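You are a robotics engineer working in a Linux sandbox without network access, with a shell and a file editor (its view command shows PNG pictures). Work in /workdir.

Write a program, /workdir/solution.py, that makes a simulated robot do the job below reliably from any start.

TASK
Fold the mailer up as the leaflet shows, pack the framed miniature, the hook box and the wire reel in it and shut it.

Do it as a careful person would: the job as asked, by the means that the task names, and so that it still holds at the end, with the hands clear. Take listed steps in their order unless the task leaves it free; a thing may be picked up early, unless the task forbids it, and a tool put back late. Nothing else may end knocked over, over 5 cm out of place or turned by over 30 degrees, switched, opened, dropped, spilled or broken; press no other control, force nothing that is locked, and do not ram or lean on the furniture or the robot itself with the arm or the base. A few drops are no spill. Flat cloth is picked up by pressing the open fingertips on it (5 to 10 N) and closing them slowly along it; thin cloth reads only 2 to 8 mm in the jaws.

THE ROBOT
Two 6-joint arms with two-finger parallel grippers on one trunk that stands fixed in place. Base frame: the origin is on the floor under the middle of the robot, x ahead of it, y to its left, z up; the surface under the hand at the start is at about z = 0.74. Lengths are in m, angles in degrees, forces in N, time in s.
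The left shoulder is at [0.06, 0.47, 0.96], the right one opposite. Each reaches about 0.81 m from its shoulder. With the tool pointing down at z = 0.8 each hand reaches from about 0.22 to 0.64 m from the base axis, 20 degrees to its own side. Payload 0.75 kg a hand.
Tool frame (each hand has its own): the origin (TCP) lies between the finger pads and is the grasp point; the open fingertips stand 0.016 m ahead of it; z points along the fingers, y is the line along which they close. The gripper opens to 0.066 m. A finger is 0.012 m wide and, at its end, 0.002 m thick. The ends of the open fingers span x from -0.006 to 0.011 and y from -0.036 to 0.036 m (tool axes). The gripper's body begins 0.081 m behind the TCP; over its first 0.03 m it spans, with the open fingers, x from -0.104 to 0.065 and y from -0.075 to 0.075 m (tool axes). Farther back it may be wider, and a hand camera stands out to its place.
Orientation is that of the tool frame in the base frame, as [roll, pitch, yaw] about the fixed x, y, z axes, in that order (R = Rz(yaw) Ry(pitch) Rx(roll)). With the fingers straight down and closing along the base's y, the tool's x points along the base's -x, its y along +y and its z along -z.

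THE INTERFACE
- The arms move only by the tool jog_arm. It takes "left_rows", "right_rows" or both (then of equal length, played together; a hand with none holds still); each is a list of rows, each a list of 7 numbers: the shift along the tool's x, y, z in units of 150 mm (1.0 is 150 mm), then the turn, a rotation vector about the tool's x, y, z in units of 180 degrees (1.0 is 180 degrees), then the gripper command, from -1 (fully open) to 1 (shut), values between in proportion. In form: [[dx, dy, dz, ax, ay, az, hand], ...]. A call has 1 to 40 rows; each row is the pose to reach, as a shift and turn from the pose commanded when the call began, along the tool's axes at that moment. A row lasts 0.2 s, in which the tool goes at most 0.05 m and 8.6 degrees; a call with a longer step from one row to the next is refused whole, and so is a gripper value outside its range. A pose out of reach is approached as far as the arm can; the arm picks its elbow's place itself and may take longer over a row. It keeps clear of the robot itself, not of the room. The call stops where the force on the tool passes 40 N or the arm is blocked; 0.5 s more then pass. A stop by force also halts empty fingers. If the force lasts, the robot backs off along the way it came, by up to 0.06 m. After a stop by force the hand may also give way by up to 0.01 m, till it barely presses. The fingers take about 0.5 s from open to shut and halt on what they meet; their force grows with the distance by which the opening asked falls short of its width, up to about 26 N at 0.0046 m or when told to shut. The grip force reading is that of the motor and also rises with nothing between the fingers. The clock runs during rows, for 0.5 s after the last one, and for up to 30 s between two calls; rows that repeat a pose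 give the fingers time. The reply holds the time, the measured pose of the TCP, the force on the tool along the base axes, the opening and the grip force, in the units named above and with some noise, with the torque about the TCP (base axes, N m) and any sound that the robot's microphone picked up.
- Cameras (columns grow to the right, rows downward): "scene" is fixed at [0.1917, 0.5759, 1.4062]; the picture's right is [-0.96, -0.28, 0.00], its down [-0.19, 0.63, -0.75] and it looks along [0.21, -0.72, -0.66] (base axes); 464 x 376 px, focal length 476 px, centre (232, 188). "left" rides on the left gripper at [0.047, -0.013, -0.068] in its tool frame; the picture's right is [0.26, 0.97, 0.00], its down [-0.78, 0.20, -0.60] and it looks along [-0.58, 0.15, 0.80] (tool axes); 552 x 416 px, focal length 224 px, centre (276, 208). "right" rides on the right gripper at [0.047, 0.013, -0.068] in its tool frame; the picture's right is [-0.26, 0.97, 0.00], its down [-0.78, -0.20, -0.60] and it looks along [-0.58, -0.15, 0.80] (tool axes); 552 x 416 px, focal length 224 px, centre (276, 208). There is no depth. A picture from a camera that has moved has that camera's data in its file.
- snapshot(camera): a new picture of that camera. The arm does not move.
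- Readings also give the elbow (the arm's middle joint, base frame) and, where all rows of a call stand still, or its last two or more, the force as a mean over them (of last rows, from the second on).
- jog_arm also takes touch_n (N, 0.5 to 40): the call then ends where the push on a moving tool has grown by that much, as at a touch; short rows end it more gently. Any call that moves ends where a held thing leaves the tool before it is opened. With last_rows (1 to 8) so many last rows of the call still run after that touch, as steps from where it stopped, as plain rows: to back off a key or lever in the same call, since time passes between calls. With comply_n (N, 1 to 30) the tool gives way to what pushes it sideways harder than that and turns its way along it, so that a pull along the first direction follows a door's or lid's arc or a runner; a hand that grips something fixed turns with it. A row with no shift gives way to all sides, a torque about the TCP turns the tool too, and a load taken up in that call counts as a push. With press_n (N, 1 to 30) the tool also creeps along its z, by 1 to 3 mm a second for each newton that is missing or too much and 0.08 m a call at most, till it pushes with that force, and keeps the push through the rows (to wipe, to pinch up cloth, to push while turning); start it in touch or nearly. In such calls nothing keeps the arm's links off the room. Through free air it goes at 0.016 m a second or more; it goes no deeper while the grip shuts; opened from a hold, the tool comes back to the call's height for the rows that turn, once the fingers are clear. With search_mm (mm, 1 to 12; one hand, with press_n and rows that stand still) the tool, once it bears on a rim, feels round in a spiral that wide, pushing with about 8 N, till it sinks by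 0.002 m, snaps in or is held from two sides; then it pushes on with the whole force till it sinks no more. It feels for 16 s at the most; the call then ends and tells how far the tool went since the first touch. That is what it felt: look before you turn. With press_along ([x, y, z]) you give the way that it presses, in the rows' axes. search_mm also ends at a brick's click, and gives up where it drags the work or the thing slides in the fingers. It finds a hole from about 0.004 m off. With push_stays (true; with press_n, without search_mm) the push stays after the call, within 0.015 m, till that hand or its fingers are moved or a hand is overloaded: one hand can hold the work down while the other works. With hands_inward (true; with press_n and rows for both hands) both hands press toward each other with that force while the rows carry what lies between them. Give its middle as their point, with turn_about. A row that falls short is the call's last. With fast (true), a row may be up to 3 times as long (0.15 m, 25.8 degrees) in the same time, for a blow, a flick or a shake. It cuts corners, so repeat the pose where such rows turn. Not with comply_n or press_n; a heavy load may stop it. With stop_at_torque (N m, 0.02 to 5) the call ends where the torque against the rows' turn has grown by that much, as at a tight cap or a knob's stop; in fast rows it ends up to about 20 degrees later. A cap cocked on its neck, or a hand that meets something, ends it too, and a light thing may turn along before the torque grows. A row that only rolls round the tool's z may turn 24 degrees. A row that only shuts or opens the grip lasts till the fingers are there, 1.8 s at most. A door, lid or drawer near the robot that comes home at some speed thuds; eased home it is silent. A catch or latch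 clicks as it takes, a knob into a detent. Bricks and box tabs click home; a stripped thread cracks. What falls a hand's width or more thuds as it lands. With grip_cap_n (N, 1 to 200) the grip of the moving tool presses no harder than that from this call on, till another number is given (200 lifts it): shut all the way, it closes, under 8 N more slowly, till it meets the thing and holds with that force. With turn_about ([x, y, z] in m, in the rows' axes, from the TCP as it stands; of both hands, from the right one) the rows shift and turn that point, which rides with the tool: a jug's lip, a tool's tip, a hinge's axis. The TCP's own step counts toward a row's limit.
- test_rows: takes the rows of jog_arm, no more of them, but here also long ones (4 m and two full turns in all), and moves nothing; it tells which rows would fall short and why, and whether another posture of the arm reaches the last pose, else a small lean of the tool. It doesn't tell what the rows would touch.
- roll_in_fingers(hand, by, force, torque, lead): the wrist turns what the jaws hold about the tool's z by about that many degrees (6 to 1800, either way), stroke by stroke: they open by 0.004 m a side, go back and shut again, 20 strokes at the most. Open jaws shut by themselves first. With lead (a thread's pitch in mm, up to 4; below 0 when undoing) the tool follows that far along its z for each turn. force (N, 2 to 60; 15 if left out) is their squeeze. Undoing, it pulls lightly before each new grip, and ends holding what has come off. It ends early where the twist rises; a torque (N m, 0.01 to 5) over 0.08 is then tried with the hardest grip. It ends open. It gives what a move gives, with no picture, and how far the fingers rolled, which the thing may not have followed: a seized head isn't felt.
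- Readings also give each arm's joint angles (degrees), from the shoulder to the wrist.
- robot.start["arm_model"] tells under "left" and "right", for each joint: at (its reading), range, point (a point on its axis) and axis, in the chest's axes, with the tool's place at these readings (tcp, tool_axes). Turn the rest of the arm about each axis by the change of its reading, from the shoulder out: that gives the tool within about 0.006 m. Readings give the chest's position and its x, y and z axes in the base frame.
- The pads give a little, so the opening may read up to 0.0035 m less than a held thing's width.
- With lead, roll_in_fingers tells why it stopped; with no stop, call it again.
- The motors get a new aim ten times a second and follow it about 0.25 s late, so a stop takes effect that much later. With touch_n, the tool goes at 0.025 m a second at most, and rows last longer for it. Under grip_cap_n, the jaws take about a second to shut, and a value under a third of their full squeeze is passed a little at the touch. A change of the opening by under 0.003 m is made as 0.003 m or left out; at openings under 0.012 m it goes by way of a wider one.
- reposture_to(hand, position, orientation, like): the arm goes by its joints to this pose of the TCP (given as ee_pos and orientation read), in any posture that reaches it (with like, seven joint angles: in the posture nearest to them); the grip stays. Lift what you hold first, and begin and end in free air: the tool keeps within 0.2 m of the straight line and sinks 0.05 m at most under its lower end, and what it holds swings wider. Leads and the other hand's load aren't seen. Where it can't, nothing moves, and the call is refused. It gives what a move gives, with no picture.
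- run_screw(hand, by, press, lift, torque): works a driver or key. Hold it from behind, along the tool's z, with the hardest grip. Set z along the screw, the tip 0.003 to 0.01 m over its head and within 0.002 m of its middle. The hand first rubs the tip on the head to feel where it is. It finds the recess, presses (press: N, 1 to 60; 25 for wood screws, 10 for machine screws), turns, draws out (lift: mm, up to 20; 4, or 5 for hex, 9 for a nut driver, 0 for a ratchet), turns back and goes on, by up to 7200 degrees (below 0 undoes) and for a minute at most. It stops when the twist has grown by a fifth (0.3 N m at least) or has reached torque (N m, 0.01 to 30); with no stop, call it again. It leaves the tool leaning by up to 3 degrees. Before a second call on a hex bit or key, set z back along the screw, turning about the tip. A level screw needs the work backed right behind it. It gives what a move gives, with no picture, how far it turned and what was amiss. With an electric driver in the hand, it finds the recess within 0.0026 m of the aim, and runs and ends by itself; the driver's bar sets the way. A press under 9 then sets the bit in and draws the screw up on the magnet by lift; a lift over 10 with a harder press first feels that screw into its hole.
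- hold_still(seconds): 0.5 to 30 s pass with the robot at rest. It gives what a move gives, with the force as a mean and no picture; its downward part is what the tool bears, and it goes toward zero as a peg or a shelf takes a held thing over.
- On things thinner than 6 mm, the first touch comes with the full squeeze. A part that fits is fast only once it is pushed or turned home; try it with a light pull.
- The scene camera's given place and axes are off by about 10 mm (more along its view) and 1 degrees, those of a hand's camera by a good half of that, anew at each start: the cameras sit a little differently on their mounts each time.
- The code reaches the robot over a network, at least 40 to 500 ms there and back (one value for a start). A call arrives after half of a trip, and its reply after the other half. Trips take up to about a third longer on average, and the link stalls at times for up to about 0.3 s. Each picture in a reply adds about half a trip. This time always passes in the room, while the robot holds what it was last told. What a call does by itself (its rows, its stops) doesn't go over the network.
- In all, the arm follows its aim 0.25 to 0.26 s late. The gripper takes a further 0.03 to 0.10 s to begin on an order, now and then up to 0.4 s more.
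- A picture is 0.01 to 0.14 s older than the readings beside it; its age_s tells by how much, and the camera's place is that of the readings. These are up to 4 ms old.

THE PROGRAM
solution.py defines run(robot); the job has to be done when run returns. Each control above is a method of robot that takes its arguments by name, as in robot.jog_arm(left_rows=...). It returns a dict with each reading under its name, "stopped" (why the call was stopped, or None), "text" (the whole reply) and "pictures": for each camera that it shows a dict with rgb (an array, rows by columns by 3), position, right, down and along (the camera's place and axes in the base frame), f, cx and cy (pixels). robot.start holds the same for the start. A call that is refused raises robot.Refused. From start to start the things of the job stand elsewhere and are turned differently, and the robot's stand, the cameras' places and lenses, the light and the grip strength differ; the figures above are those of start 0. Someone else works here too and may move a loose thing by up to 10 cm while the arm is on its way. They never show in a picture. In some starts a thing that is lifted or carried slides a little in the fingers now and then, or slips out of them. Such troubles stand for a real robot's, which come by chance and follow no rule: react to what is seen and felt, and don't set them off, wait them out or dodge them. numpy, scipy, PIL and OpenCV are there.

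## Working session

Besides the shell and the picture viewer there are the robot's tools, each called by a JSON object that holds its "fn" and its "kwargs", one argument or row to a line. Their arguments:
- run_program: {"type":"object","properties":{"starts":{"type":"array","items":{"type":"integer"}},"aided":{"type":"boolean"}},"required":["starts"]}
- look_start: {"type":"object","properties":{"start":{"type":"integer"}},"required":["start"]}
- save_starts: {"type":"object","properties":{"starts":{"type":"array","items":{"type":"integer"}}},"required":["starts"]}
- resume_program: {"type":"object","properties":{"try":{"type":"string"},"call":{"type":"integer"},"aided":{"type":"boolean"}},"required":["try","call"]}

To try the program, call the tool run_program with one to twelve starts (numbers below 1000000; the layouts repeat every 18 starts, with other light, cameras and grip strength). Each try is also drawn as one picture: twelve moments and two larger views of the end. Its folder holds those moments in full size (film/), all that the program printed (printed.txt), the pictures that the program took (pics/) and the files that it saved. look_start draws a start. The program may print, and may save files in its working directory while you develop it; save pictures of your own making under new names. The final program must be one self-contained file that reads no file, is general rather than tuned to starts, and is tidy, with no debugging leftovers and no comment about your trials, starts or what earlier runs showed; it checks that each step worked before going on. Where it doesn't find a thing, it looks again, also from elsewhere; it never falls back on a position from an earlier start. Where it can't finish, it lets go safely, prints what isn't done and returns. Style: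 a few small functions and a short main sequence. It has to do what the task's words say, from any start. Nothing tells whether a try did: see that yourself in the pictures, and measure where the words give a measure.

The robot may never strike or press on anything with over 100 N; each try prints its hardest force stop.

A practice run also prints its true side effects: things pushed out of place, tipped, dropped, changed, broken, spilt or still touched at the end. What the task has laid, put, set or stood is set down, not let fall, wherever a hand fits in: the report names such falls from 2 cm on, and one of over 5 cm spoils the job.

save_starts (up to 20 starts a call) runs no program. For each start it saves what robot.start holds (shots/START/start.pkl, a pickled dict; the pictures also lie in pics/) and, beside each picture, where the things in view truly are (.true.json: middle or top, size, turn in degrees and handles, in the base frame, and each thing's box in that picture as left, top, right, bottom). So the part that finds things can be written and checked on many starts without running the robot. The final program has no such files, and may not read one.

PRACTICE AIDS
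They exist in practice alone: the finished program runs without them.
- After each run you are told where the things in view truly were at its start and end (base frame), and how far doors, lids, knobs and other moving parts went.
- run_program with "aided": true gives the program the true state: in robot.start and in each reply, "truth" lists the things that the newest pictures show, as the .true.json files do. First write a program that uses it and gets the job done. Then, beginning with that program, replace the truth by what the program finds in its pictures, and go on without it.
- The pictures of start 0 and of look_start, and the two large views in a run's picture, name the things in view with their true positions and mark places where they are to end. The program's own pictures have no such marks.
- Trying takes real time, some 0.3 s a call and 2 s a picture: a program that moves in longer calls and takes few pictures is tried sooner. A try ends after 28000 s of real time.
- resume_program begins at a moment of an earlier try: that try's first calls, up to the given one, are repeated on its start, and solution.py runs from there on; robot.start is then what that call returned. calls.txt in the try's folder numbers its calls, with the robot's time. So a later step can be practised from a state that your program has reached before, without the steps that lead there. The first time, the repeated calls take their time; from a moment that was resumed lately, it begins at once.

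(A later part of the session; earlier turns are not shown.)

```bash
cd /workdir; wc -l src/*; cat src/p4.py
```

```text
  128 src/dev.py
  365 src/p1.py
  438 src/p2.py
  401 src/p3.py
  435 src/p4.py
   46 src/stub.py
 1813 total


# ---------------------------------------------------------------- packing

FINGER_CORNERS = np.array([[x, y, 0] for x in (-10, 10) for y in (-40, 40)])
HAND_CORNERS = np.array([[65, 0, -82], [0, 76, -85], [0, -76, -85], *[[-104, y, z] for y in (-22, 22) for z in (-112, -152)]])


def carry_path(arm, name, turn):
    """Poses from the grasp on a thing, turned so from its place in the box, round the lid to that place."""
    thing, start, s = THINGS[name], arm.in_frame(placed(arm.job.things[name])[1])[0], arm.side
    (x, y), beside = thing.place, min(320, 235 + abs(turn))
    stops = np.array([(*start[:2], 8, turn), (*start[:2], 44, turn), (start[0], s * max(abs(start[1]), beside), 44, turn),
                      (20, s * beside, 44, 0), (x - 16, s * 235, 44, 0), (x - 16, s * 200, 92, 0), (x - 16, y, 92, 0),
                      (x - 6, y, 80, 0), (x - 4, y, 26, 0), (x, y, CARD + 8, 0)])
    steps = [*stops[:2], *np.linspace(*stops[2:4], 2 + int(abs(turn) / 10)), *stops[4:]]
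    return [(step[:3], rot(Z, step[3]) @ arm.hand(0, thing.lean, 180)) for step in steps]


def lane(arm):
    """A place beside the box where the hand has room to turn."""
    return vec(10, 345 * arm.side, 130)


def room_among_things(job, name, points):
    """How far points of the mailer's frame lie from the other things on the table."""
    axes, origin = placed(job.spot)
    outlines = [thing_slabs(other, spot)[0][0, :, :2].astype('f4') for other, spot in job.things.items() if other != name]
    return min((-cv2.pointPolygonTest(outline, point[:2], True) for outline in outlines for point in points @ axes.T + origin),
               default=99)


def ease(arm, name, turn):
    """The least margin of the joints, and of the hand from the other things, the leaflet, the mailer and the robot's stand."""
    path = carry_path(arm, name, turn)
    (axes, origin), (p, R) = placed(arm.job.spot), path[0]
    beside_fingers = room_among_things(arm.job, name, p + FINGER_CORNERS @ R.T)
    path = [(q, R) for q in np.linspace(lane(arm), p + 80 * Z, 5)] + path
    joints = np.array([arm.joints(p, R) for p, R in path])
    if abs(np.diff(joints, axis=0)).max() > 2:
        return -99
    corners = np.vstack([p + HAND_CORNERS @ R.T for p, R in path[:-5]])
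    in_base = corners @ axes.T + origin
    margins = [room_at(arm.job.room, in_base), np.max(in_base[:, ::2] - (170, 845), 1),
               np.max(abs(corners) - (56, 105, 66), 1), np.max(abs(corners - 58 * X) - (8, 148, 230), 1)]
    return min(beside_fingers, np.min(margins) / 3, *map(joint_room, joints))


def grasp_turns(job, name):
    """The turns from its place in the box at which the hand can take the thing."""
    if len(THINGS[name].outline) > 4:
        return np.arange(-360, 360, 20)
    return (job.things[name][2] - job.spot[2]) % 180 + np.arange(-360, 181, 180)


def best_turn(arm, name):
    """The turn with the easiest path, or None where the thing lies out of reach."""
    margins = {turn: ease(arm, name, turn) for turn in grasp_turns(arm.job, name)}
    turn = max(margins, key=lambda turn: min(margins[turn], 10) - abs(turn) / 100)
    return turn if margins[turn] > 2 else None


def search_table(job, name):
    """Look over both sides of the table, beginning where the thing was last seen; tells whether it lies there."""
    for arm in job.arms if job.things.pop(name, Y)[1] > 0 else job.arms[::-1]:
        arm.park()
        spots = (spot_thing(view, name) for view in chain([snap(arm)], overview(arm)))
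        spot = next((spot for spot in spots if spot is not None), None)
        arm.park()
        if spot is not None:
            job.things[name] = spot
            return True
    return False


def things_in_box(arm):
    look(arm)
    views = []
    for y in (60, -20):
        arm.travel(vec(-25, y * arm.side, 140), arm.hand(0, 20), OPEN)
        views.append(snap(arm))
    arm.park()
    return {name for name in THINGS for view in views if seen_in_box(view, name)}


def search_thing(job, name):
    if not search_table(job, name):
        if not any(name in things_in_box(arm) for arm in job.arms):
            raise Trouble(f'the {name} is not in sight')
        job.packed.add(name)


def hover(arm, name, p, R):
    """Go to a pose above the thing and look at it once more; tells whether it still lies as it did."""
    job, before = arm.job, arm.job.things[name]
    arm.travel(lane(arm), R, OPEN)
    for share in 1, 0.7:
        arm.go((share * p + (1 - share) * lane(arm), R))
        view = snap(arm)
        seen = {other: spot for other in job.things if (spot := spot_thing(view, other)) is not None}
        job.things |= seen
        if name in seen:
            arm.go((p, R))
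            return np.linalg.norm((seen[name] - before)[:2]) < 15
    search_thing(job, name)
    return False


def drag_way(arm, name):
    """The shift that brings the thing nearest to a place beside the box, and keeps it clear of the other things."""
    axes, origin = placed(arm.job.spot)
    points = (thing_slabs(name, arm.job.things[name])[0][0] - origin) @ axes

    def cost(shift):
        rooms = [room_among_things(arm.job, name, points + share * shift) for share in (0.2, 0.4, 0.6, 0.8, 1)]
        crowding = 20 * max(0, 4 - min(rooms)) + 5 * max(0, 25 - rooms[-1])
        return np.linalg.norm(points.mean(0) + shift - vec(60, 330 * arm.side, 0)) + crowding

    return min((vec(*polar(length, way), 0) for length in (35, 75) for way in range(0, 360, 15)), key=cost)


def drag_thing(arm, name):
    """Press on the thing and draw it to where it is easier to take."""
    def top():
        return arm.in_frame(placed(arm.job.things[name])[1])[0] + THINGS[name].height * Z

    p = top()
    away = p - arm.in_frame(vec(60, 470 * arm.side, 0))[0]
    turn = rot(Z, np.degrees(np.arctan2(away[1], away[0])))
    R = next((turn @ arm.hand(0, k) for k in range(10, 45, 5) if arm.joints(p, turn @ arm.hand(0, k))[1] < np.radians(60)),
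             turn @ arm.hand(0, 45))
    if hover(arm, name, p - 85 * R[:, 2], R):
        p = top()
        arm.go((p + 12 * Z, R, 16))
        arm.go((p,), (p, R, None, -5 * Z), step=5)
        to = p + drag_way(arm, name)
        arm.go((to, R, None, -5 * Z), (to,), (to + 70 * Z, R, OPEN), step=10)
        arm.job.things[name][:2] += (placed(arm.job.spot)[0] @ (to - p))[:2]


def holds(arm, name):
    return abs(arm.width + 1 - THINGS[name].width) < 5


def carry(arm, name, path):
    """Take the thing along the path into the box; if that fails with it in the hand, put it back."""
    arm.go((path[0][0] + 22 * Z, path[0][1]))
    arm.go(path[0], step=6)
    if arm.lag()[2] > 4:
        raise Trouble(f'the fingers came down on the {name}')
    arm.jaws(THINGS[name].width + 3)
    arm.jaws(0)
    done = 1
    try:
        for end, step in ((2, 10), (len(path) - 5, 20), (len(path) - 3, 20), (len(path) - 1, 10), (len(path), 5)):
            if not holds(arm, name):
                raise Trouble(f'the {name} is not in the fingers')
            arm.go(*path[done:end], step=step)
            done = end
        if not holds(arm, name) or arm.lag()[2] > 9:
            raise Trouble(f'the {name} did not go down into the box')
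    except Trouble:
        if holds(arm, name):
            arm.go(*path[:done][::-1], step=15)
            arm.jaws(OPEN)
        raise
    arm.jaws(min(OPEN, THINGS[name].width + 6))
    arm.go(*path[-2:-5:-1], step=12)
    arm.go(path[-5])


def withdraw(arm):
    p, R = arm.pose(arm.goal)
    arm.go((vec(p[0], p[1], max(p[2], 100)), R), (lane(arm),))
    arm.park()


def fetch(arm, name):
    """Put the thing into the box, or else bring that nearer: draw it within reach, or see where it has gone."""
    job, turn = arm.job, best_turn(arm, name)
    if turn is None:
        return drag_thing(arm, name)
    p, R = carry_path(arm, name, turn)[0]
    if hover(arm, name, p + 80 * Z, R):
        turns = grasp_turns(job, name)
        carry(arm, name, carry_path(arm, name, turns[abs(turns - turn).argmin()]))
        job.packed.add(name)
        del job.things[name]


def pack(job, name):
    for _ in range(8):
        if name not in job.things and name not in job.packed:
            search_thing(job, name)
        if name in job.packed:
            return
        arm = job.left if job.left.in_frame(placed(job.things[name])[1])[0][1] > 0 else job.right
        look(arm)
        if centre_box(job):
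            continue
        try:
            fetch(arm, name)
            withdraw(arm)
        except Trouble as trouble:
            print(trouble)
            arm.draw_back(70, OPEN)
            withdraw(arm)
            job.packed.discard(name)
            search_thing(job, name)
    raise Trouble(f'the {name} cannot be picked up')


# ---------------------------------------------------------------- the steps

def survey(job):
    """Calibrate both arms on the flat blank, and find the things and the free table."""
    start_views = [View(arm, job.robot.start['pictures'][arm.name]) for arm in job.arms]
    views, tips, fits = list(overview(job.right)), {}, []
    job.spot = search_mailer(start_views + views, vec(*WORK_SPOT), {})
    for arm in job.arms:
        own = []
        for p, R in calibration_poses(arm):
            arm.travel(p, R, OPEN)
            own.append(snap(arm))
        tips[arm] = find_fingertips(own)
        values, support = calibrate(own, {arm: tips[arm]}, align(arm, own[::2], job.spot), (20, 12, 8, 5, 3))
        if support < 90 * len(own):
            raise Trouble('the flat blank is not seen well enough')
        job.spot = values[:3]
        fits.append(values)
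        views += own + (list(overview(arm)) if arm is job.left else [])
    job.spot = calibrate(views, tips, np.r_[(fits[0][:3] + fits[1][:3]) / 2, fits[0][3:], fits[1][3:]], (8, 5, 3, 3))[0][:3]
    job.table = map_table(views, job.spot)
    job.room = room_map(without_things(job.table))
    for name in THINGS:
        spots = [spot for spot in (spot_thing(view, name) for view in views) if spot is not None]
        if spots:
            job.things[name] = min(spots, key=lambda spot: np.linalg.norm((spots - spot)[:, :2], axis=1).sum())
    for arm in job.arms[::-1]:
        arm.park()


def panel(arm, name):
    return name if name in PANELS else f'{arm.name} {name}'


def expect(arm, angles):
    """Tell the next look which bends may have come about; paired panels are those on this arm's side."""
    arm.job.expected |= {panel(arm, name): angle for name, angle in angles.items()}


def bend(arm, action, least, expected):
    """Do the action, and again if need be, till the first of the expected panels is seen bent by at least that angle."""
    job, name = arm.job, panel(arm, next(iter(expected)))
    for tries in range(4):
        if tries or job.angles[name] < least:
            look(arm)
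        if job.angles[name] >= least:
            return
        if tries < 3:
            check_hold(job.other(arm))
            expect(arm, expected)
            try:
                action(arm)
            except Trouble as trouble:
                print(trouble)
                let_go(arm)
    raise Trouble(f'the {name} panel is not bent far enough')


@contextmanager
def held(arm, hold, *where):
    """This hand holds the mailer while the other one works."""
    look(arm)
    hold(arm, *where)
    yield arm.job.other(arm)
    let_go(arm)


def bring_within_reach(job):
    if any(arm.lean_to_reach(vec(80, 105 * arm.side, 0), 15) > 22 for arm in job.arms):
        arm = min(job.arms, key=lambda arm: arm.joints(CARD * Z, arm.hand())[1])
        look(arm)
        drag_blank(arm)
        job.other(arm).park()


def fold_back_ears(job):
    for holder in job.right, job.left:
        with held(holder, hold_base) as arm:
            bend(arm, fold_back_ear, 75, {'back ear': 92})


def start_walls(job):
    """With the lid off the table, there is room to slide the mailer to where both arms reach all of it."""
    left, right = job.arms
    if job.angles['back'] < 24:
        with held(left, hold_base, 0, 45):
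            bend(right, lambda arm: bend_back_wall(arm, 72), 24, {'back': 34})
    if job.angles['front'] < 16:
        take_back_ear(right)
        slide_to(right, better_spot(job, job.angles))
        let_go(right)
        look(left)
        bend(right, start_front_wall, 16, {'front': 30})
    with held(left, hold_base, -22, 45, 22):
        bend(right, lambda arm: bend_back_wall(arm, 93), 42, {'back': 50})


def raise_front_wall(job):
    with held(job.left, hold_base, 28, 28, 8, 18) as arm:
        bend(arm, fold_front_wall, 76, {'front': 86, 'left front ear': -3, 'right front ear': -3})
        job.angles['front'] = min(job.angles['front'], 86)  # seen edge-on, the wall may seem to lean inward
        bend(arm, start_side_flap, 11, {'inner wall': 22, 'wall top': 3})
    with held(job.right, hold_base, 0, 25) as arm:
        bend(arm, start_side_flap, 11, {'inner wall': 22, 'wall top': 3})


def fold_front_ears(job):
    for holder in job.arms:
        with held(holder, hold_front_wall) as arm:
            bend(arm, fold_front_ear, 75, {'front ear': 92})
            if arm is job.left:
                steer_front_wall(holder, 94)
                job.angles['front'] = 86


def roll_side_wall(arm):
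    """The tabs click as they take. A wall that stands without that is pressed: it then takes, or springs back."""
    job, loose = arm.job, {'outer wall': 51, 'wall top': 45, 'inner wall': 40}
    bend(arm, raise_side_wall, 30, {'outer wall': 44, 'wall top': 6, 'inner wall': 38})
    if arm.name not in job.creased:
        expect(arm, loose)
        crease_wall_top(arm)
        job.creased.add(arm.name)
    job.heard = ''
    for force in 14, 19, 24, None:
        bend(arm, roll_wall, 78, {'outer wall': 90, 'wall top': 80, 'inner wall': 99})
        if 'click' in job.heard or not force:
            return
        expect(arm, loose)
        press_wall_top(arm, force)
        job.wait(3)
        arm.park()
        look(arm)


def roll_side_walls(job):
    for holder, hold in (job.right, raise_back_wall), (job.left, hold_side_wall):
        if job.angles[job.other(holder).name + ' outer wall'] < 78:
            expect(holder, {'back': 46} if hold is raise_back_wall else {})
            with held(holder, hold) as arm:
                roll_side_wall(arm)


def centre_box(job):
    """Slide the box to a better spot if there is one; tells whether it did."""
    spot = better_spot(job, job.angles, 165)
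    if apart(spot, job.spot) < 45:
        return False
    arm = job.left if job.spot[1] + spot[1] > 0 else job.right
    look(arm)
    hold_side_wall(arm, 1)
    slide_to(arm, spot)
    let_go(arm)
    return True


def pack_things(job):
    for name in THINGS:
        pack(job, name)
    for name in THINGS.keys() - things_in_box(job.left):
        if search_table(job, name):
            job.packed.remove(name)
            raise Trouble(f'the {name} lies outside the box')
    job.table = without_things(job.table)


def fold_lid_flaps(job):
    centre_box(job)
    for holder in job.arms:
        with held(holder, hold_side_wall) as arm:
            bend(arm, crease_tuck, 40, {'tuck': 58, 'lid': 2})
            bend(arm, crease_wing, 28, {'wing': 44, 'lid': 2})
            bend(arm, fold_wing, 78, {'wing': 100, 'lid': -3})
    centre_box(job)


def close_lid(job):
    with held(job.left, press_wall_top) as arm:
        bend(arm, tip_lid, 25, {'lid': 35})
        bend(arm, shut_lid, 79, {'lid': 90, 'tuck': 90})
    feel_lid(job.right)


STEPS = {'look the table over': survey,
         'bring the blank within reach': bring_within_reach,
         'fold the back ears': fold_back_ears,
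         'start the front and back walls': start_walls,
         'raise the front wall': raise_front_wall,
         'fold the front ears': fold_front_ears,
         'roll the side walls over': roll_side_walls,
         'slide the box within reach': centre_box,
         'pack the things': pack_things,
         'fold the lid wings and the tuck flap': fold_lid_flaps,
         'shut the lid': close_lid}


def hands_off(job):
    for arm in job.arms:
        for move in let_go, Arm.park:
            try:
                move(arm)
                break
            except Trouble as trouble:
                print(trouble)


def attempt(job, step):
    """Try a step up to three times; tells whether it worked."""
    for _ in range(3):
        try:
            step(job)
            return True
        except Exception as trouble:
            print(trouble)
            hands_off(job)
    return False


def run(robot):
    job, to_do = Job(robot), list(STEPS)
    while to_do and attempt(job, STEPS[to_do[0]]):
        to_do.pop(0)
    print('Not done: ' + ', '.join(to_do) if to_do else 'The mailer is folded, packed and shut.')
```

```bash
cd /workdir; cat src/p3.py
```

```text
# ---------------------------------------------------------------- holding

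def finger(p, R, gap, sign, force=(0, 0, 0)):
    """The waypoint that puts one fingertip (the one toward sign * tool y) at p."""
    return p - sign * gap / 2 * R[:, 1], R, gap, force


def press(arm, p, R, force, gap=0):
    """Come from above and press on something with the fingertips."""
    arm.travel(vec(p[0], p[1], 125), R, gap)
    arm.go((p + 12 * Z,))
    arm.go((p,), (p, R, gap, -force * Z), step=5)
    if abs(arm.lag()[2]) > 7:
        raise Trouble('the fingertips do not rest where they should')


def hold_base(arm, x=-2, y=25, lean=6, tilt=24):
    p = vec(x, y * arm.side, CARD)
    press(arm, p, arm.hand(tilt, arm.lean_to_reach(p, tilt, lean)), 17)


def pinch(arm, p, R, thickness, force=0):
    """Come along the fingers and take an upright piece of card between the pads; p is the grasp point."""
    p = p + 8 * R[:, 2]
    arm.travel(p - 70 * R[:, 2], R, thickness + 34)
    arm.go((p,), step=12)
    arm.jaws(thickness + 7)
    arm.jaws(0)
    if not thickness - 2.2 < arm.width < thickness + 3:
        raise Trouble('no card between the fingers')
    if force:
        arm.go((p, R, 0, -force * Z))


def hold_side_wall(arm, force=10):
    pinch(arm, vec(-22, arm.side * WALL_Y, 48), arm.hand(0, 24), 9.5, force)


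def check_hold(arm):
    if arm.push.any() and arm.lag()[2] < -10:
        raise Trouble(f'the {arm.name} hand has lost its hold')


def let_go(arm):
    if arm.width > 1 or not arm.push.any():
        arm.draw_back(70, max(arm.gap, 34) if arm.width > 1 else None)
    arm.park()


# ---------------------------------------------------------------- folding

def lift_flap(arm, hinge, radius, top, creep=0):
    """Raise a flap that lies flat by pushing on its edge with the outer finger; it keeps part of the bend."""
    s = arm.side

    def at(r, angle, force=0, down=0, tilt=9):
        out, lean = vec(0, *polar(1, angle) * (s, 1)), arm.lean_to_reach(hinge + s * Y * (0.8 * radius - 33), tilt)
        return finger(hinge + r * out + lean / 12 * Z, arm.hand(tilt, lean), OPEN, s, -force * out - down * Z)

    p, R = at(radius + 7, 0)[:2]
    arm.travel(p + 100 * Z, R, OPEN)
    arm.go((p + 8 * Z,))
    arm.go((p,), at(radius + 7, 0, 0, 5), at(radius, 0, 7, 5), step=3)
    # The fingertip keeps its hold only if it sits right down in the corner between the edge and the table.
    for force, down in ((0, 10), (9, 10), (9, 0)):
        arm.go(at(radius, 0, force, down))
    arm.go(*[at(radius - creep * a / top, a, 9) for a in np.linspace(0, top, 6)[1:]], step=3)
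    arm.job.wait(3)
    arm.go(*[at(radius + 8, a) for a in (top, 0.6 * top, 0.3 * top)], at(radius + 8, 4, tilt=30), step=6)


def over_bend(arm, arc, start, top):
    """Follow an arc of waypoints to the top angle, let the crease set, and ease off."""
    arm.go(*[arc(a) for a in np.linspace(start, top, 11)], step=8)
    arm.job.wait(6)
    arm.go(*[arc(a) for a in np.linspace(top, 75, 6)[1:]], step=10)


def fold_back_ear(arm):
    s, hinge = arm.side, vec(80, arm.side * EAR_Y, 0)
    leans = [arm.lean_to_reach(hinge + vec(0, y * s, z), tilt) for y, z, tilt in ((5, 0, 32), (-50, 20, 20))]

    def arc(a):
        y, z = polar(36, a) + polar(CARD / 2, a - 90)
        R = arm.hand(np.interp(a, [45, 100], [32, 20]), np.interp(a, [15, 100], leans))
        return finger(hinge + vec(0, s * y, z + CARD / 2), R, np.interp(a, [70, 110], [OPEN, 30]), s)

    p, R = finger(hinge + vec(0, 56 * s, 3 + leans[0] / 12), arm.hand(32, leans[0]), OPEN, s)[:2]
    if arm.job.angles[arm.name + ' back ear'] < 10:
        lift_flap(arm, hinge, 48, 40)
    else:
        arm.travel(p + 100 * Z, R, OPEN)
    arm.go((p, R), (p - 16 * s * Y,), step=5)
    over_bend(arm, arc, 15, 158)
    arm.park()


def ear_grasp(arm, back, lean, swing=0):
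    """The grasp on a back ear when the back wall stands at that angle and the base is swung up about its front edge."""
    turn = rot(Y, -swing)
    x, z = polar(45, back + 38)
    R = turn @ arm.hand(0, lean)
    return vec(-BASE_X, 0, CARD / 2) + turn @ vec(2 * BASE_X + x, arm.side * EAR_Y, z), R


def steer_back_wall(arm, lean, *stages):
    """With an ear in the fingers, go through (back wall angle, swing) pairs; lean is the hand's with the wall flat."""
    ways = []
    for a, b in zip(stages, stages[1:]):
        for back, swing in np.linspace(a, b, 7)[1:]:
            p, R = ear_grasp(arm, back, lean + back, swing)
            ways.append((p + 8 * R[:, 2], R))
    arm.go(*ways, step=7)


def apart(a, b):
    """How much two spots differ for the arms' reach."""
    return np.linalg.norm(np.subtract(a, b) * (3, 1, 4))


def better_spot(job, angles, span=255):
    """The spot nearest to WORK_SPOT to which the mailer, so bent and with that span kept free, slides without touching anything."""
    free = job.table.copy()
    for name, spot in job.things.items():
        paint(free, thing_slabs(name, spot), 0, 0)
    room = room_map(free)
    points = np.concatenate(mailer_slabs((0, 0, 0), angles), 1)[0, ::3] - TABLE * Z
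    points = np.vstack([points, span * Y, -span * Y])

    def score(spot):
        path = map(placed, np.linspace(job.spot, spot, 7)[1:])
        tight = sum(max(0, 12 - room_at(room, points @ axes.T + origin).min()) for axes, origin in path)
        return -apart(spot, WORK_SPOT) - 5 * tight

    return max((climb(score, start, vec(3, 3, 1), (8, 4, 2, 1)) for start in (job.spot, vec(*WORK_SPOT))), key=lambda r: r[0])[1]


def slide_to(arm, spot):
    """Slide the mailer, which this hand holds, to another spot on the table."""
    job, (p, R) = arm.job, arm.pose(arm.goal)
    path = map(placed, np.linspace(job.spot, spot, 7)[1:])
    arm.go(*[(*arm.in_frame(axes @ p + origin, axes @ R), None, arm.push) for axes, origin in path], step=10)
    job.spot = vec(*spot)


def drag_blank(arm):
    """Press the flat blank with both open fingertips and draw it nearer."""
    p = vec(0, 0, CARD)
    press(arm, p, arm.hand(0, arm.lean_to_reach(p, 0)), 7, OPEN)
    slide_to(arm, better_spot(arm.job, {}))
    arm.park()


def take_back_ear(arm):
    """Gives the lean that the hand would have with the back wall flat."""
    back = arm.job.angles['back']
    lean = arm.lean_to_reach(ear_grasp(arm, back, 0)[0], 0, -14)
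    pinch(arm, *ear_grasp(arm, back, lean), CARD)
    return lean - back


def bend_back_wall(arm, top):
    lean = take_back_ear(arm)
    steer_back_wall(arm, lean, (arm.job.angles['back'], 0), (top, 0))
    arm.job.wait(5)
    steer_back_wall(arm, lean, (top, 0), (0.57 * top, 0))
    let_go(arm)


def start_front_wall(arm):
    """The front wall lies too near the robot to be lifted: it is held down, and the rest is swung up instead."""
    other, back = arm.job.other(arm), arm.job.angles['back']
    lean = take_back_ear(arm)
    press(other, vec(-95, 25 * other.side, CARD), other.hand(15, 3, -90 * other.side), 16)
    steer_back_wall(arm, lean, (back, 0), (back - 6, 62))
    arm.job.wait(5)
    steer_back_wall(arm, lean, (back - 6, 62), (back, 31))
    other.draw_back(110)
    other.park()
    steer_back_wall(arm, lean, (back, 31), (back, 0))
    let_go(arm)


def fold_front_wall(arm):
    def arc(a):
        x, z = polar(50, a) + polar(CARD / 2, a - 90)
        R = arm.hand(np.interp(a, [50, 100], [0, 20]), np.interp(a, [60, 110], [14, 0]), 90 * arm.side)
        return finger(vec(-BASE_X - x, 62 * arm.side, z + CARD / 2), R, np.interp(a, [60, 110], [OPEN, 14]), -arm.side)

    start = max(8, arm.job.angles['front'] - 24)
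    p, R = arc(start)[:2]
    arm.travel(p + vec(-10, 0, 90), R, OPEN)
    arm.go((p + vec(-10, 0, 3),))
    over_bend(arm, arc, start, 149)
    arm.park()


def start_side_flap(arm):
    lift_flap(arm, vec(-2, 169 * arm.side, 0), 65, 62, creep=2)
    arm.park()


def front_grasp(arm, angle):
    x, z = polar(48, angle)
    return vec(-BASE_X - x, 55 * arm.side, z + CARD / 2), rot(Y, angle - 90) @ arm.hand(18, 0, 90 * arm.side)


def steer_front_wall(arm, angle):
    p, R = front_grasp(arm, angle)
    arm.go((p + 8 * R[:, 2], R, 0, arm.push), (p + 8 * R[:, 2], R, 0, -10 * Z), step=4)
    arm.job.angles['front'] = angle


def hold_front_wall(arm):
    """Hold the wall just short of upright, so that its ears swing in clear of the base."""
    pinch(arm, *front_grasp(arm, arm.job.angles['front']), CARD)
    steer_front_wall(arm, 83)


def fold_front_ear(arm):
    s = arm.side
    R = arm.hand(8, arm.lean_to_reach(vec(-35, 70 * s, 36), 8, 2))

    def arc(a):
        y, x = polar(34, a) + polar(12, a - 90)
        return vec(x - 58, s * (EAR_Y + y), 36), R, 0

    arm.travel(arc(-20)[0] + 85 * Z, R, 0)
    arm.go(arc(-20))
    over_bend(arm, arc, 0, 158)
    arm.park()


def raise_back_wall(arm):
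    """Hold the wall just short of upright, for it would spring back, and past upright it is in the side wall's way."""
    steer_back_wall(arm, take_back_ear(arm) - 4, (arm.job.angles['back'], 0), (91, 0))
    arm.go((*arm.pose(arm.goal), None, -6 * Z))
    arm.job.angles['back'] = 86


def raise_side_wall(arm):
    s = arm.side
    lean = arm.lean_to_reach(vec(-2, 200 * s, 20), 30)

    def at(y, z, tilt, least=0):
        return finger(vec(-2, s * y, z), arm.hand(tilt, max(least, lean)), OPEN, s)

    arm.travel(*at(245, 100, 30)[:3])
    arm.go(at(243, 3, 30))
    path = [at(222, 8, 30), at(208, 27, 28), at(188, 46, 25), at(150, 68, 16, 8), at(115, 84, 8, 21), at(82, 82, 4, 24)]
    arm.go(*path, step=8)
    arm.job.wait(4)
    arm.go(path[4], path[3], at(175, 95, 5, 20), at(180, 140, 0, 20), step=10)
    arm.park()


def crease_wall_top(arm):
    """Press the inner wall down right beside the wall top, or only the inner wall's own crease would bend."""
    R = arm.hand(5, 18, 90 * arm.side)

    def at(y, z, inward=0, down=0):
        return vec(-2, arm.side * y, z), R, 0, vec(0, -arm.side * inward, -down)

    arm.travel(*at(185, 130)[:3])
    arm.go(at(175, 55))
    arm.go(at(106, 77), at(103, 73), at(102, 68, 4, 6), at(100, 66.5, 7, 11), at(99, 66.5, 9, 17), at(99, 66.5, 10, 25), step=4)
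    arm.go(at(99, 66.5, 10, 25 + np.clip(27 - arm.force[2], 0, 7)))
    arm.job.wait(6)
    arm.go(at(100, 72), at(135, 80), at(175, 75), at(185, 130), step=12)
    arm.park()


def astride(arm, y, z, down=0, rock=0):
    """A waypoint with a finger on either side of this arm's side wall."""
    return vec(-2, arm.side * y, z), rot(X, arm.side * rock) @ arm.hand(0, 24), None, -down * Z


def rock_wall(arm, z, most):
    """Pinch the double wall at that height and rock the hand inward, so that its pads shear the tabs home."""
    arm.go(astride(arm, 98, z), step=4)
    arm.jaws(4)
    arm.go(*[astride(arm, WALL_Y + a / 8, z, 9 + a / 2, a) for a in np.linspace(0, most, 5)], step=2)
    arm.job.wait(2)
    arm.go(astride(arm, WALL_Y + 2, arm.pose()[0][2], 0, most))


def roll_wall(arm):
    """Roll the inner wall over between the jaws."""
    def outer(y, z, gap, tilt, lean=24):
        return finger(vec(-2, arm.side * y, z), arm.hand(tilt, lean), gap, arm.side)

    lean = arm.lean_to_reach(vec(-2, 170 * arm.side, 60), 20, 12)
    arm.travel(*outer(240, 110, OPEN, 20, lean)[:3])
    arm.go(outer(235, 46, OPEN, 20, lean))
    arm.go(outer(177, 54, OPEN, 20, max(lean, 16)), outer(137, 50, OPEN, 20, 23), outer(120, 50, 56, 20), outer(104, 51, 46, 20),
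           outer(104, 43, 40, 14), outer(104, 32, 36, 6), outer(105, 20, 34, 0), step=6)
    for gap, y, z in ((25, 91, 21), (15, 95, 24)):
        arm.go(astride(arm, y, z), step=4)
        arm.jaws(gap)
    for z, most in ((48, 16), (53, 18), (51, 22)):
        rock_wall(arm, z, most)
        if 'click' in arm.job.heard:
            break
        arm.jaws(15)
    arm.draw_back(70, 50)
    arm.park()


def press_wall_top(arm, force=13):
    p = vec(0, arm.side * (WALL_Y - 1), WALL_HEIGHT)
    R = arm.hand(45, arm.lean_to_reach(p, 45, 10))
    arm.travel(p - 60 * R[:, 2], R, 0)
    arm.go((p + 10 * Z,))
    arm.go((p,), (p, R, 0, -force * Z), step=4)


# ---------------------------------------------------------------- the lid

def turn_flap(arm, name, p, R, top):
    """Pinch a flap of the upright lid and turn it about its crease; p and R are the grasp as on the flat blank."""
    def at(angle, deeper=8):
        turn, shift = panel_frames(arm.job.angles | {'back': 90, name: angle})[name]
        return turn @ (p + deeper * R[:, 2]) + shift, turn @ R

    start = arm.job.angles[name]
    pinch(arm, *at(start, 0), CARD)
    arm.go(*map(at, np.linspace(start, top, 11)[1:]), step=8)
    arm.job.wait(4)
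    arm.go(*map(at, np.linspace(top, 0.6 * top, 5)[1:]), step=8)
    let_go(arm)


def crease_tuck(arm):
    turn_flap(arm, 'tuck', vec(258, 72 * arm.side, 0), rot(Y, 90) @ arm.hand(68, 0, -90 * arm.side), 100)


def crease_wing(arm):
    """A mere push on the uncreased wing would turn the whole box."""
    turn_flap(arm, arm.name + ' wing', vec(175, 136 * arm.side, 0), rot(Y, 90) @ arm.hand(27, 0, 90 * arm.side), 80)


def fold_wing(arm):
    s = arm.side

    def arc(a):
        y, x = polar(36, a) + polar(np.interp(a, [0, 60], [8, 3]), a - 90)
        R = arm.hand(50, np.interp(a, [0, 60, 160], [-12, 0, 30]))
        return vec(BASE_X - x, s * (LID_Y + y), 100), R, 0

    p, R = arc(-22)[:2]
    arm.travel(p + vec(0, 70 * s, 70), R, 0)
    arm.go((p + vec(0, 45 * s, 0),), arc(-22))
    over_bend(arm, arc, 0, 166)
    arm.draw_back(70)
    arm.park()


def on_lid(arm, lid, back=20):
    """A point on the lid's outer face, so far back from the tuck flap's crease."""
    return LID_HINGE + rot(Y, -lid) @ vec(CARD / 2, 15 * arm.side, LID_LENGTH - back)


def tip_lid(arm):
    """Push the lid over from behind, so that it rests leaning over the box."""
    R = arm.hand(18, 0, 90 * arm.side)
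    arm.travel(on_lid(arm, -18) + 110 * Z, R, 0)
    arm.go((on_lid(arm, -18),))
    arm.go(*[(on_lid(arm, a),) for a in np.linspace(-10, 66, 9)], step=8)
    arm.job.wait(5)
    arm.go(*[(on_lid(arm, a),) for a in (50, 35, 20)], (on_lid(arm, 20) + 70 * Z,), step=12)
    arm.park()


def shut_lid(arm):
    """Cradle the lid's front edge between the fingers, squeeze the tuck flap in behind the front wall, and press."""
    s, start = arm.side, np.clip(arm.job.angles['lid'] + 5, 42, 56)

    def push(lid, lean, gap=OPEN, down=0):
        return finger(on_lid(arm, lid), arm.hand(12, lean, 90 * s), gap, s, -down * Z)

    def cradle(lid, tuck):
        across = on_lid(arm, lid) - on_lid(arm, lid, 0) - rot(Y, -lid) @ (rot(Y, -tuck) @ vec(CARD / 2, 0, 38) - X * CARD / 2)
        return push(lid, np.degrees(np.arctan2(across[2], across[0])), np.linalg.norm(across))

    p, R, gap, _ = cradle(start, 45)
    arm.travel(p + 60 * Z, R, gap)
    arm.go((p,), step=8)
    arm.go(*[cradle(start, tuck) for tuck in (65, 80, 95, 110, 122)], step=3)
    arm.go(*[cradle(lid, 122 - max(0, lid - 60)) for lid in np.linspace(start, 68, 4)[1:]], step=5)
    arm.go(push(70, 35, 55), push(74, 10), push(80, -10), push(90, -14), push(92, -14, down=3), step=5)
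    arm.job.wait(12)
    arm.go(push(85, -14), push(70, -14), step=4)
    arm.park()


def feel_lid(arm):
    """The pictures can't tell a lid that is nearly shut from one that is right down."""
    press(arm, on_lid(arm, 91), arm.hand(15, 15), 4)
    arm.park()
```

```bash
cd /workdir; cat src/p1.py
```

```text
"""Fold a roll-end mailer, pack three things in it and shut it.

Unless said otherwise, lengths are in mm and angles in degrees, in the mailer's frame: the origin lies on
the table under the middle of its base, x points toward the lid, y to the left and z up.
"""
from collections import namedtuple
from contextlib import contextmanager
from functools import cached_property
from itertools import chain

import cv2
import numpy as np
from scipy.spatial.transform import Rotation

X, Y, Z = np.eye(3)
TABLE, TABLE_FRONT = 740.0, 260
CARD = 3.0
WORK_SPOT = (365, -15, 0)  # x, y and yaw in the base frame at which both arms reach all of the mailer


class Trouble(Exception):
    """A step did not work."""


# ---------------------------------------------------------------- geometry

def vec(*values):
    return np.array(values, float)


def unit(v):
    return np.asarray(v, float) / np.linalg.norm(v)


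def rot(axis, angle):
    return cv2.Rodrigues(unit(axis) * np.radians(angle))[0]


def polar(radius, angle):
    return radius * vec(np.cos(np.radians(angle)), np.sin(np.radians(angle)))


def placed(spot):
    """Axes and origin, in the base frame, of a frame that lies on the table at (x, y, yaw)."""
    return rot(Z, spot[2]), vec(spot[0], spot[1], TABLE)


# ---------------------------------------------------------------- the blank

Panel = namedtuple('Panel', 'parent pivot axis outline')
SIDE_NAME = {1: 'left', -1: 'right'}
BASE_X, EAR_Y, WALL_Y, LID_Y = 54.0, 100.0, 99.7, 92.0
LID_HINGE, LID_LENGTH, WALL_HEIGHT = vec(54, 0, 65.1), 104.4, 66.0


def make_panels():
    """Each panel of the flat blank with its parent, its hinge and its outline (anticlockwise)."""
    def both(half):
        return half + [(x, -y) for x, y in half[::-1]]

    ear = [(56, 100), (56, 144), (60, 148), (100, 148), (113, 124), (114.5, 100)]
    wing = [(118, 92), (122, 105), (130, 117), (145, 132), (165, 146), (196, 146), (214, 92)]
    table = {'base': (None, (54, 0), (0, 1), both([(-54, 103.2), (54, 103.2)])),
             'front': ('base', (-54, 0), (0, 1), both([(-116.5, 100), (-54, 100)])),
             'back': ('base', (54, 0), (0, -1), both([(54, 100), (117.6, 100)])),
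             'lid': ('back', (117.6, 0), (0, -1), both([(117.6, 92), (222, 92)])),
             'tuck': ('lid', (222, 0), (0, -1), both([(222, 89), (261, 89), (270, 86.6), (276.6, 80), (279, 71)]))}
    for s, side in SIDE_NAME.items():
        for name, parent, y, points in (
                ('outer wall', 'base', 103.2, [(-54.5, 103.2), (-54.5, 166.3), (54.5, 166.3), (54.5, 103.2)]),
                ('wall top', side + ' outer wall', 166.3, [(-51, 166.3), (-51, 173.2), (51, 173.2), (51, 166.3)]),
                ('inner wall', side + ' wall top', 173.2, [(-51, 173.2), (-48, 234), (48, 234), (51, 173.2)]),
                ('front ear', 'front', 100, [(-x, y) for x, y in ear]),
                ('back ear', 'back', 100, ear),
                ('wing', 'lid', 92, wing)):
            table[f'{side} {name}'] = (parent, (0, s * y), (s, 0), [(x, s * y) for x, y in points])
    panels = {}
    for name, (parent, pivot, axis, points) in table.items():
        q = np.array(points, 'f4')
        q = q if cv2.contourArea(q, True) > 0 else q[::-1]
        panels[name] = Panel(parent, vec(*pivot, 0), vec(*axis, 0), np.c_[q, np.zeros(len(q))])
    return panels


PANELS = make_panels()


def panel_frames(angles):
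    """For each panel, the turn and shift that take it from the flat blank to its place."""
    frames = {None: (np.eye(3), Z * CARD / 2)}
    for name, panel in PANELS.items():
        turn, (R, t) = rot(panel.axis, angles.get(name, 0.0)), frames[panel.parent]
        frames[name] = R @ turn, t + R @ (panel.pivot - turn @ panel.pivot)
    del frames[None]
    return frames


# ---------------------------------------------------------------- the arms

UPPER, FORE, HAND, KINK = 305.9, 300.0, 199.7, np.radians(11.31)
TIP = vec(3, 0, 16)
OPEN = 66.0
DOWN = np.diag([-1.0, 1, -1])
GIVE = np.radians([0.6, 0.2, 0.27, 0.9, 0.55, 1.0]) / 1000
# How much is unknown: joint offsets, bend for each N m, shoulder shift, camera shift and turn, edge blur.
ARM_SPREAD = np.r_[0.7, 1, 1, 3, 3, 3, [0.6] * 6, 0.5, 0.5, 1.5, [6] * 3, [0.6] * 3, 0.5]
Way = namedtuple('Way', 'p R gap force', defaults=(None, None, (0, 0, 0)))


def about_y(a):
    return np.array([[np.cos(a), 0, np.sin(a)], [0, 1, 0], [-np.sin(a), 0, np.cos(a)]])


def about_z(a):
    return np.array([[np.cos(a), -np.sin(a), 0], [np.sin(a), np.cos(a), 0], [0, 0, 1]])


def links(q):
    """Points (from the shoulder) and axes of the six joints, and the tool's axes, at joint angles in radians."""
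    waist = about_z(q[0])
    fore = waist @ about_y(q[1] + q[2])
    rolled = fore @ about_z(q[3])
    tool = rolled @ about_y(q[4]) @ about_z(q[5])
    elbow = UPPER * (waist @ about_y(q[1] + KINK))[:, 2]
    wrist = elbow + FORE * fore[:, 2]
    points = np.array([0 * Z, 0 * Z, elbow, wrist, wrist, wrist])
    return points, np.array([Z, waist[:, 1], waist[:, 1], fore[:, 2], rolled[:, 1], tool[:, 2]]), tool


def forward(side, q):
    points, _, tool = links(q)
    return vec(60, 470 * side, 960) + points[3] + HAND * tool[:, 2], tool


def inverse(side, p, R):
    w = p - HAND * R[:, 2] - vec(60, 470 * side, 960)
    d = min(np.linalg.norm(w), UPPER + FORE - 0.001)
    waist, slope = np.arctan2(w[1], w[0]), np.arctan2(np.hypot(w[0], w[1]), w[2])
    upper = slope - np.arccos((UPPER ** 2 + d * d - FORE ** 2) / (2 * UPPER * d)) - KINK
    fore = slope + np.arccos((FORE ** 2 + d * d - UPPER ** 2) / (2 * FORE * d))
    M = (about_z(waist) @ about_y(fore)).T @ R
    return vec(waist, upper, fore - upper, np.arctan2(M[1, 2], M[0, 2]), np.arccos(np.clip(M[2, 2], -1, 1)),
               np.arctan2(M[2, 1], -M[2, 0]))


def loads(q):
    """Torque of the arm's weight on each joint, in N m."""
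    points, axes, tool = links(q)
    elbow, wrist = points[2:4]
    mass = vec(0.79, 0.73, 0.115, 0.6)
    middles = np.array([0.68 * elbow, elbow + 190 * axes[3], wrist + 47 * axes[5], wrist + tool @ vec(-20, 0, 105)])
    moments = np.array([mass[k:] @ (middles[k:] - point) for k, point in zip((0, 0, 1, 2, 2, 3), points)])
    return 0.00981 * (moments[:, 0] * axes[:, 1] - moments[:, 1] * axes[:, 0])


def joint_room(q):
    """How far the joints are from their limits and from a straight wrist."""
    q = np.degrees(q)
    return min(70 - q[1], q[2] - 10, 126 - q[4], q[4] - 3, 175 - abs(q[3]), 175 - abs(q[5]))


def fractions(n, ease):
    """Shares of a way in n steps; easing out keeps the soft joints from swinging past its end."""
    return np.r_[1:n, n - vec(0.45, 0.15, 0) if ease else n] / n


def camera_pose(picture):
    axes = np.c_[picture['right'], picture['down'], picture['along']]
    return 1000 * vec(*picture['position']), Rotation.from_matrix(axes).as_matrix()


class Arm:
    """Moves the point between the fingertips, allowing for the joints' offsets, sag, friction and give."""

    def __init__(self, job, side):
        self.job, self.side, self.name = job, side, SIDE_NAME[side]
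        self.read(job.robot.start)
        (p, R), (eye, axes) = self.seen, camera_pose(job.robot.start['pictures'][self.name])
        self.mount = R.T @ (eye - p), R.T @ axes
        self.calibrate(0 * ARM_SPREAD)
        self.rebase()
        self.goal, self.gap, self.push = self.q, OPEN, np.zeros(3)

    def calibrate(self, values):
        offset, bend, self.shift, lens_shift, lens_turn, self.blur = np.split(values, [6, 12, 15, 18, 21])
        self.offset, self.bend = np.radians([offset, bend])
        self.lens = self.mount[0] + lens_shift, cv2.Rodrigues(np.radians(lens_turn))[0] @ self.mount[1]

    def read(self, reply):
        self.seen = (1000 * vec(*reply[self.name + '_ee_pos']),
                     Rotation.from_euler('xyz', reply[self.name + '_orientation'], degrees=True).as_matrix())
        self.q = inverse(self.side, *self.seen)
        self.width = 1000 * reply[self.name + '_width']
        self.force = vec(*reply[self.name + '_ft_force'])

    def rebase(self):
        """Take it that the arm is told to stay where it is."""
        self.aim, self.way, self.sure = self.q, np.zeros(6), True
        self.told = self.order(self.q)

    def order(self, q):
        """The pose to ask for so that the joints come to rest at q."""
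        torque = loads(q)
        sag = vec(0, 0.2, -0.25, 0, -0.05, 0) + torque * [0, 0.129, 0.245, 0.7, 0.45, 0]
        friction = vec(0.28, 0.11, 0.3, 0.15, 0.17, 0.27) + abs(torque) * [0, 0.09, 0.065, 0, 0, 0]
        return forward(self.side, q + np.radians(self.way * friction - sag))

    def pose(self, q=None):
        """Where the fingertips are at these joint readings."""
        q = self.q if q is None else q
        p, R = forward(self.side, q + self.offset + self.bend * loads(q))
        return self.in_frame(p + R @ TIP - self.shift, R)

    def joints(self, p, R, force=(0, 0, 0)):
        """Joint readings at which the fingertips are at p and push with that force."""
        axes, origin = placed(self.job.spot)
        q = inverse(self.side, axes @ (p - R @ TIP) + origin + self.shift, axes @ R)
        points, joint_axes, tool = links(q)
        levers = np.cross(joint_axes, points[3] + tool @ (TIP + HAND * Z) - points)
        return q - self.offset - self.bend * loads(q) + GIVE * (levers @ axes @ force)

    def hand(self, tilt=0, lean=0, spin=0):
        """Fingers down and closing along y, then spun, with the wrist tilted to its own side and leant to the front."""
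        return rot(Y, -lean) @ rot(X, -self.side * tilt) @ DOWN @ rot(Z, spin)

    def lean_to_reach(self, p, tilt, least=0, spin=0):
        """The least lean with which the arm reaches p with ease."""
        leans = range(least, 31, 2)
        return next((k for k in leans if self.joints(p, self.hand(tilt, k, spin))[1] < np.radians(63)), leans[-1])

    def go(self, *ways, step=25):
        """Straight lines through the waypoints; a waypoint keeps the last turn and gap unless it gives new ones."""
        last, rows = Way(*self.pose(self.goal), self.gap, self.push), []
        for count, way in enumerate((Way(*way) for way in ways), 1):
            way = Way(vec(*way.p), last.R if way.R is None else way.R, last.gap if way.gap is None else way.gap,
                      vec(*way.force))
            turn = cv2.Rodrigues(last.R.T @ way.R)[0].ravel()
            n = int(max((np.linalg.norm(way.p - last.p) + 40 * np.linalg.norm(turn)) / step,
                        np.linalg.norm(way.force - last.force) / 3, np.degrees(np.linalg.norm(turn)) / 6) - 0.001) + 1
            for t in fractions(n, count == len(ways) and np.linalg.norm(way.p - last.p) > 9 * n):
                rows.append((self.joints(last.p + t * (way.p - last.p), last.R @ cv2.Rodrigues(t * turn)[0],
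                                         last.force + t * (way.force - last.force)), way.gap))
            last = way
        self.goal, self.gap, self.push = self.joints(last.p, last.R), last.gap, last.force
        self.play(rows)

    def travel(self, p, R, gap=None):
        """Through free air, by the joints."""
        start, self.goal = self.aim, self.joints(vec(*p), R)
        self.gap, self.push = self.gap if gap is None else gap, np.zeros(3)
        path = [forward(self.side, start + (self.goal - start) * t) for t in np.linspace(0, 1, 11)]
        worst = max(max(np.linalg.norm(b[0] - a[0]) / 28, np.linalg.norm(b[1] - a[1]) / 0.15) for a, b in zip(path, path[1:]))
        n = int(10 * worst) + 1
        self.play([(start + (self.goal - start) * t, self.gap) for t in fractions(n, True)])

    def jaws(self, gap):
        self.gap = gap
        self.play([(self.aim, gap)])

    def play(self, rows):
        """Send rows of joint angles and gaps; carry on where the robot only stops because card gave way in the jaws."""
        while rows:
            before, (p0, R0), coded = (self.aim, self.told), self.told, []
            for q, gap in rows[:40]:
                self.way = np.clip(self.way + (q - self.aim) / np.radians(0.04), -1, 1)
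                self.aim, self.told = q, self.order(q)
                turn = cv2.Rodrigues(R0.T @ self.told[1])[0].ravel()
                coded.append(np.r_[R0.T @ (self.told[0] - p0) / 150, turn / np.pi, 1 - 2 * gap / OPEN].round(7).tolist())
            try:
                reply = self.job.call('jog_arm', **{self.name + '_rows': coded})
            except self.job.robot.Refused as refusal:
                self.aim, self.told = before
                self.goal = self.aim
                raise Trouble(f'the {self.name} arm refused a move: {refusal}')
            stop = reply['stopped']
            if stop:
                self.job.recover(self)
                if 'left the tool' not in stop:
                    self.goal, self.push = self.q, np.zeros(3)
                    raise Trouble(f'the {self.name} arm was stopped: {stop}')
                rows = rows[int(stop.split('row ')[1].split()[0]) - 1:]
                continue
            rows = rows[40:]
            if 'out of reach' in reply['text']:
                self.fall_short()

    def fall_short(self):
        """The robot only came near a pose; a hand that presses in the right place all the same is left to it."""
        if self.push.any() and np.linalg.norm(self.lag()) < 5:
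            self.sure = False
            return
        goal, failed = self.goal, self.push.any() or np.linalg.norm(self.pose()[0] - self.pose(self.aim)[0]) > 10
        self.settle()
        if failed:
            raise Trouble(f'the {self.name} arm does not reach')
        self.goal = goal

    def settle(self):
        """In free air: make sure of the pose that the robot holds as commanded."""
        self.rebase()
        self.goal, self.push = self.q, np.zeros(3)
        try:
            self.job.call('reposture_to', hand=self.name, position=(self.told[0] / 1000).tolist(),
                          orientation=Rotation.from_matrix(self.told[1]).as_euler('xyz', degrees=True).tolist())
        except self.job.robot.Refused:
            pass

    def in_frame(self, p, R=np.eye(3)):
        """A pose of the base frame in the mailer's frame."""
        axes, origin = placed(self.job.spot)
        return axes.T @ (p - origin), axes.T @ R

    def lag(self):
        return self.pose()[0] - self.pose(self.goal)[0]

    def draw_back(self, distance=80, gap=None):
        """Let go and back off along the fingers."""
        p, R = self.pose(self.goal)
        self.go((p, R))
        if gap is not None:
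            self.jaws(gap)
        self.go((p - distance * R[:, 2], R), step=15)

    def park(self):
        """Up, and out to this arm's own side, where its camera has the mailer in view."""
        p, R = self.pose(self.goal)
        self.go((p, R), (vec(p[0], p[1], max(p[2], 130)), R))
        home = vec(-55, 200 * self.side, 175)
        self.travel(home, self.hand(24, self.lean_to_reach(home, 24, 4)), OPEN)
        if not self.sure or np.linalg.norm(self.lag()) > 3:
            self.settle()


class Job:
    """The robot, and what is known of the mailer."""

    def __init__(self, robot):
        self.robot, self.heard, self.things, self.creased, self.packed = robot, '', {}, set(), set()
        self.table, self.room, self.random = None, None, np.random.default_rng(1)
        self.spot, self.angles, self.expected = vec(*WORK_SPOT), dict.fromkeys(PANELS, 0.0), {}
        self.arms = self.left, self.right = Arm(self, 1), Arm(self, -1)
        for arm in self.arms:
            arm.settle()

    def call(self, control, **arguments):
        reply = getattr(self.robot, control)(**arguments)
        for arm in self.arms:
            arm.read(reply)
        self.heard += ' '.join(line for line in reply['text'].splitlines() if 'heard' in line)
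        return reply

    def wait(self, seconds):
        self.call('hold_still', seconds=seconds)

    def other(self, arm):
        return self.left if arm is self.right else self.right

    def recover(self, stopped):
        """A stop takes the push off both arms: give it back to the one that holds the work."""
        for arm in self.arms:
            arm.rebase()
        holder = self.other(stopped)
        if holder.push.any():
            force, holder.push = holder.push, np.zeros(3)
            holder.go((*holder.pose(holder.goal), None, force))
```

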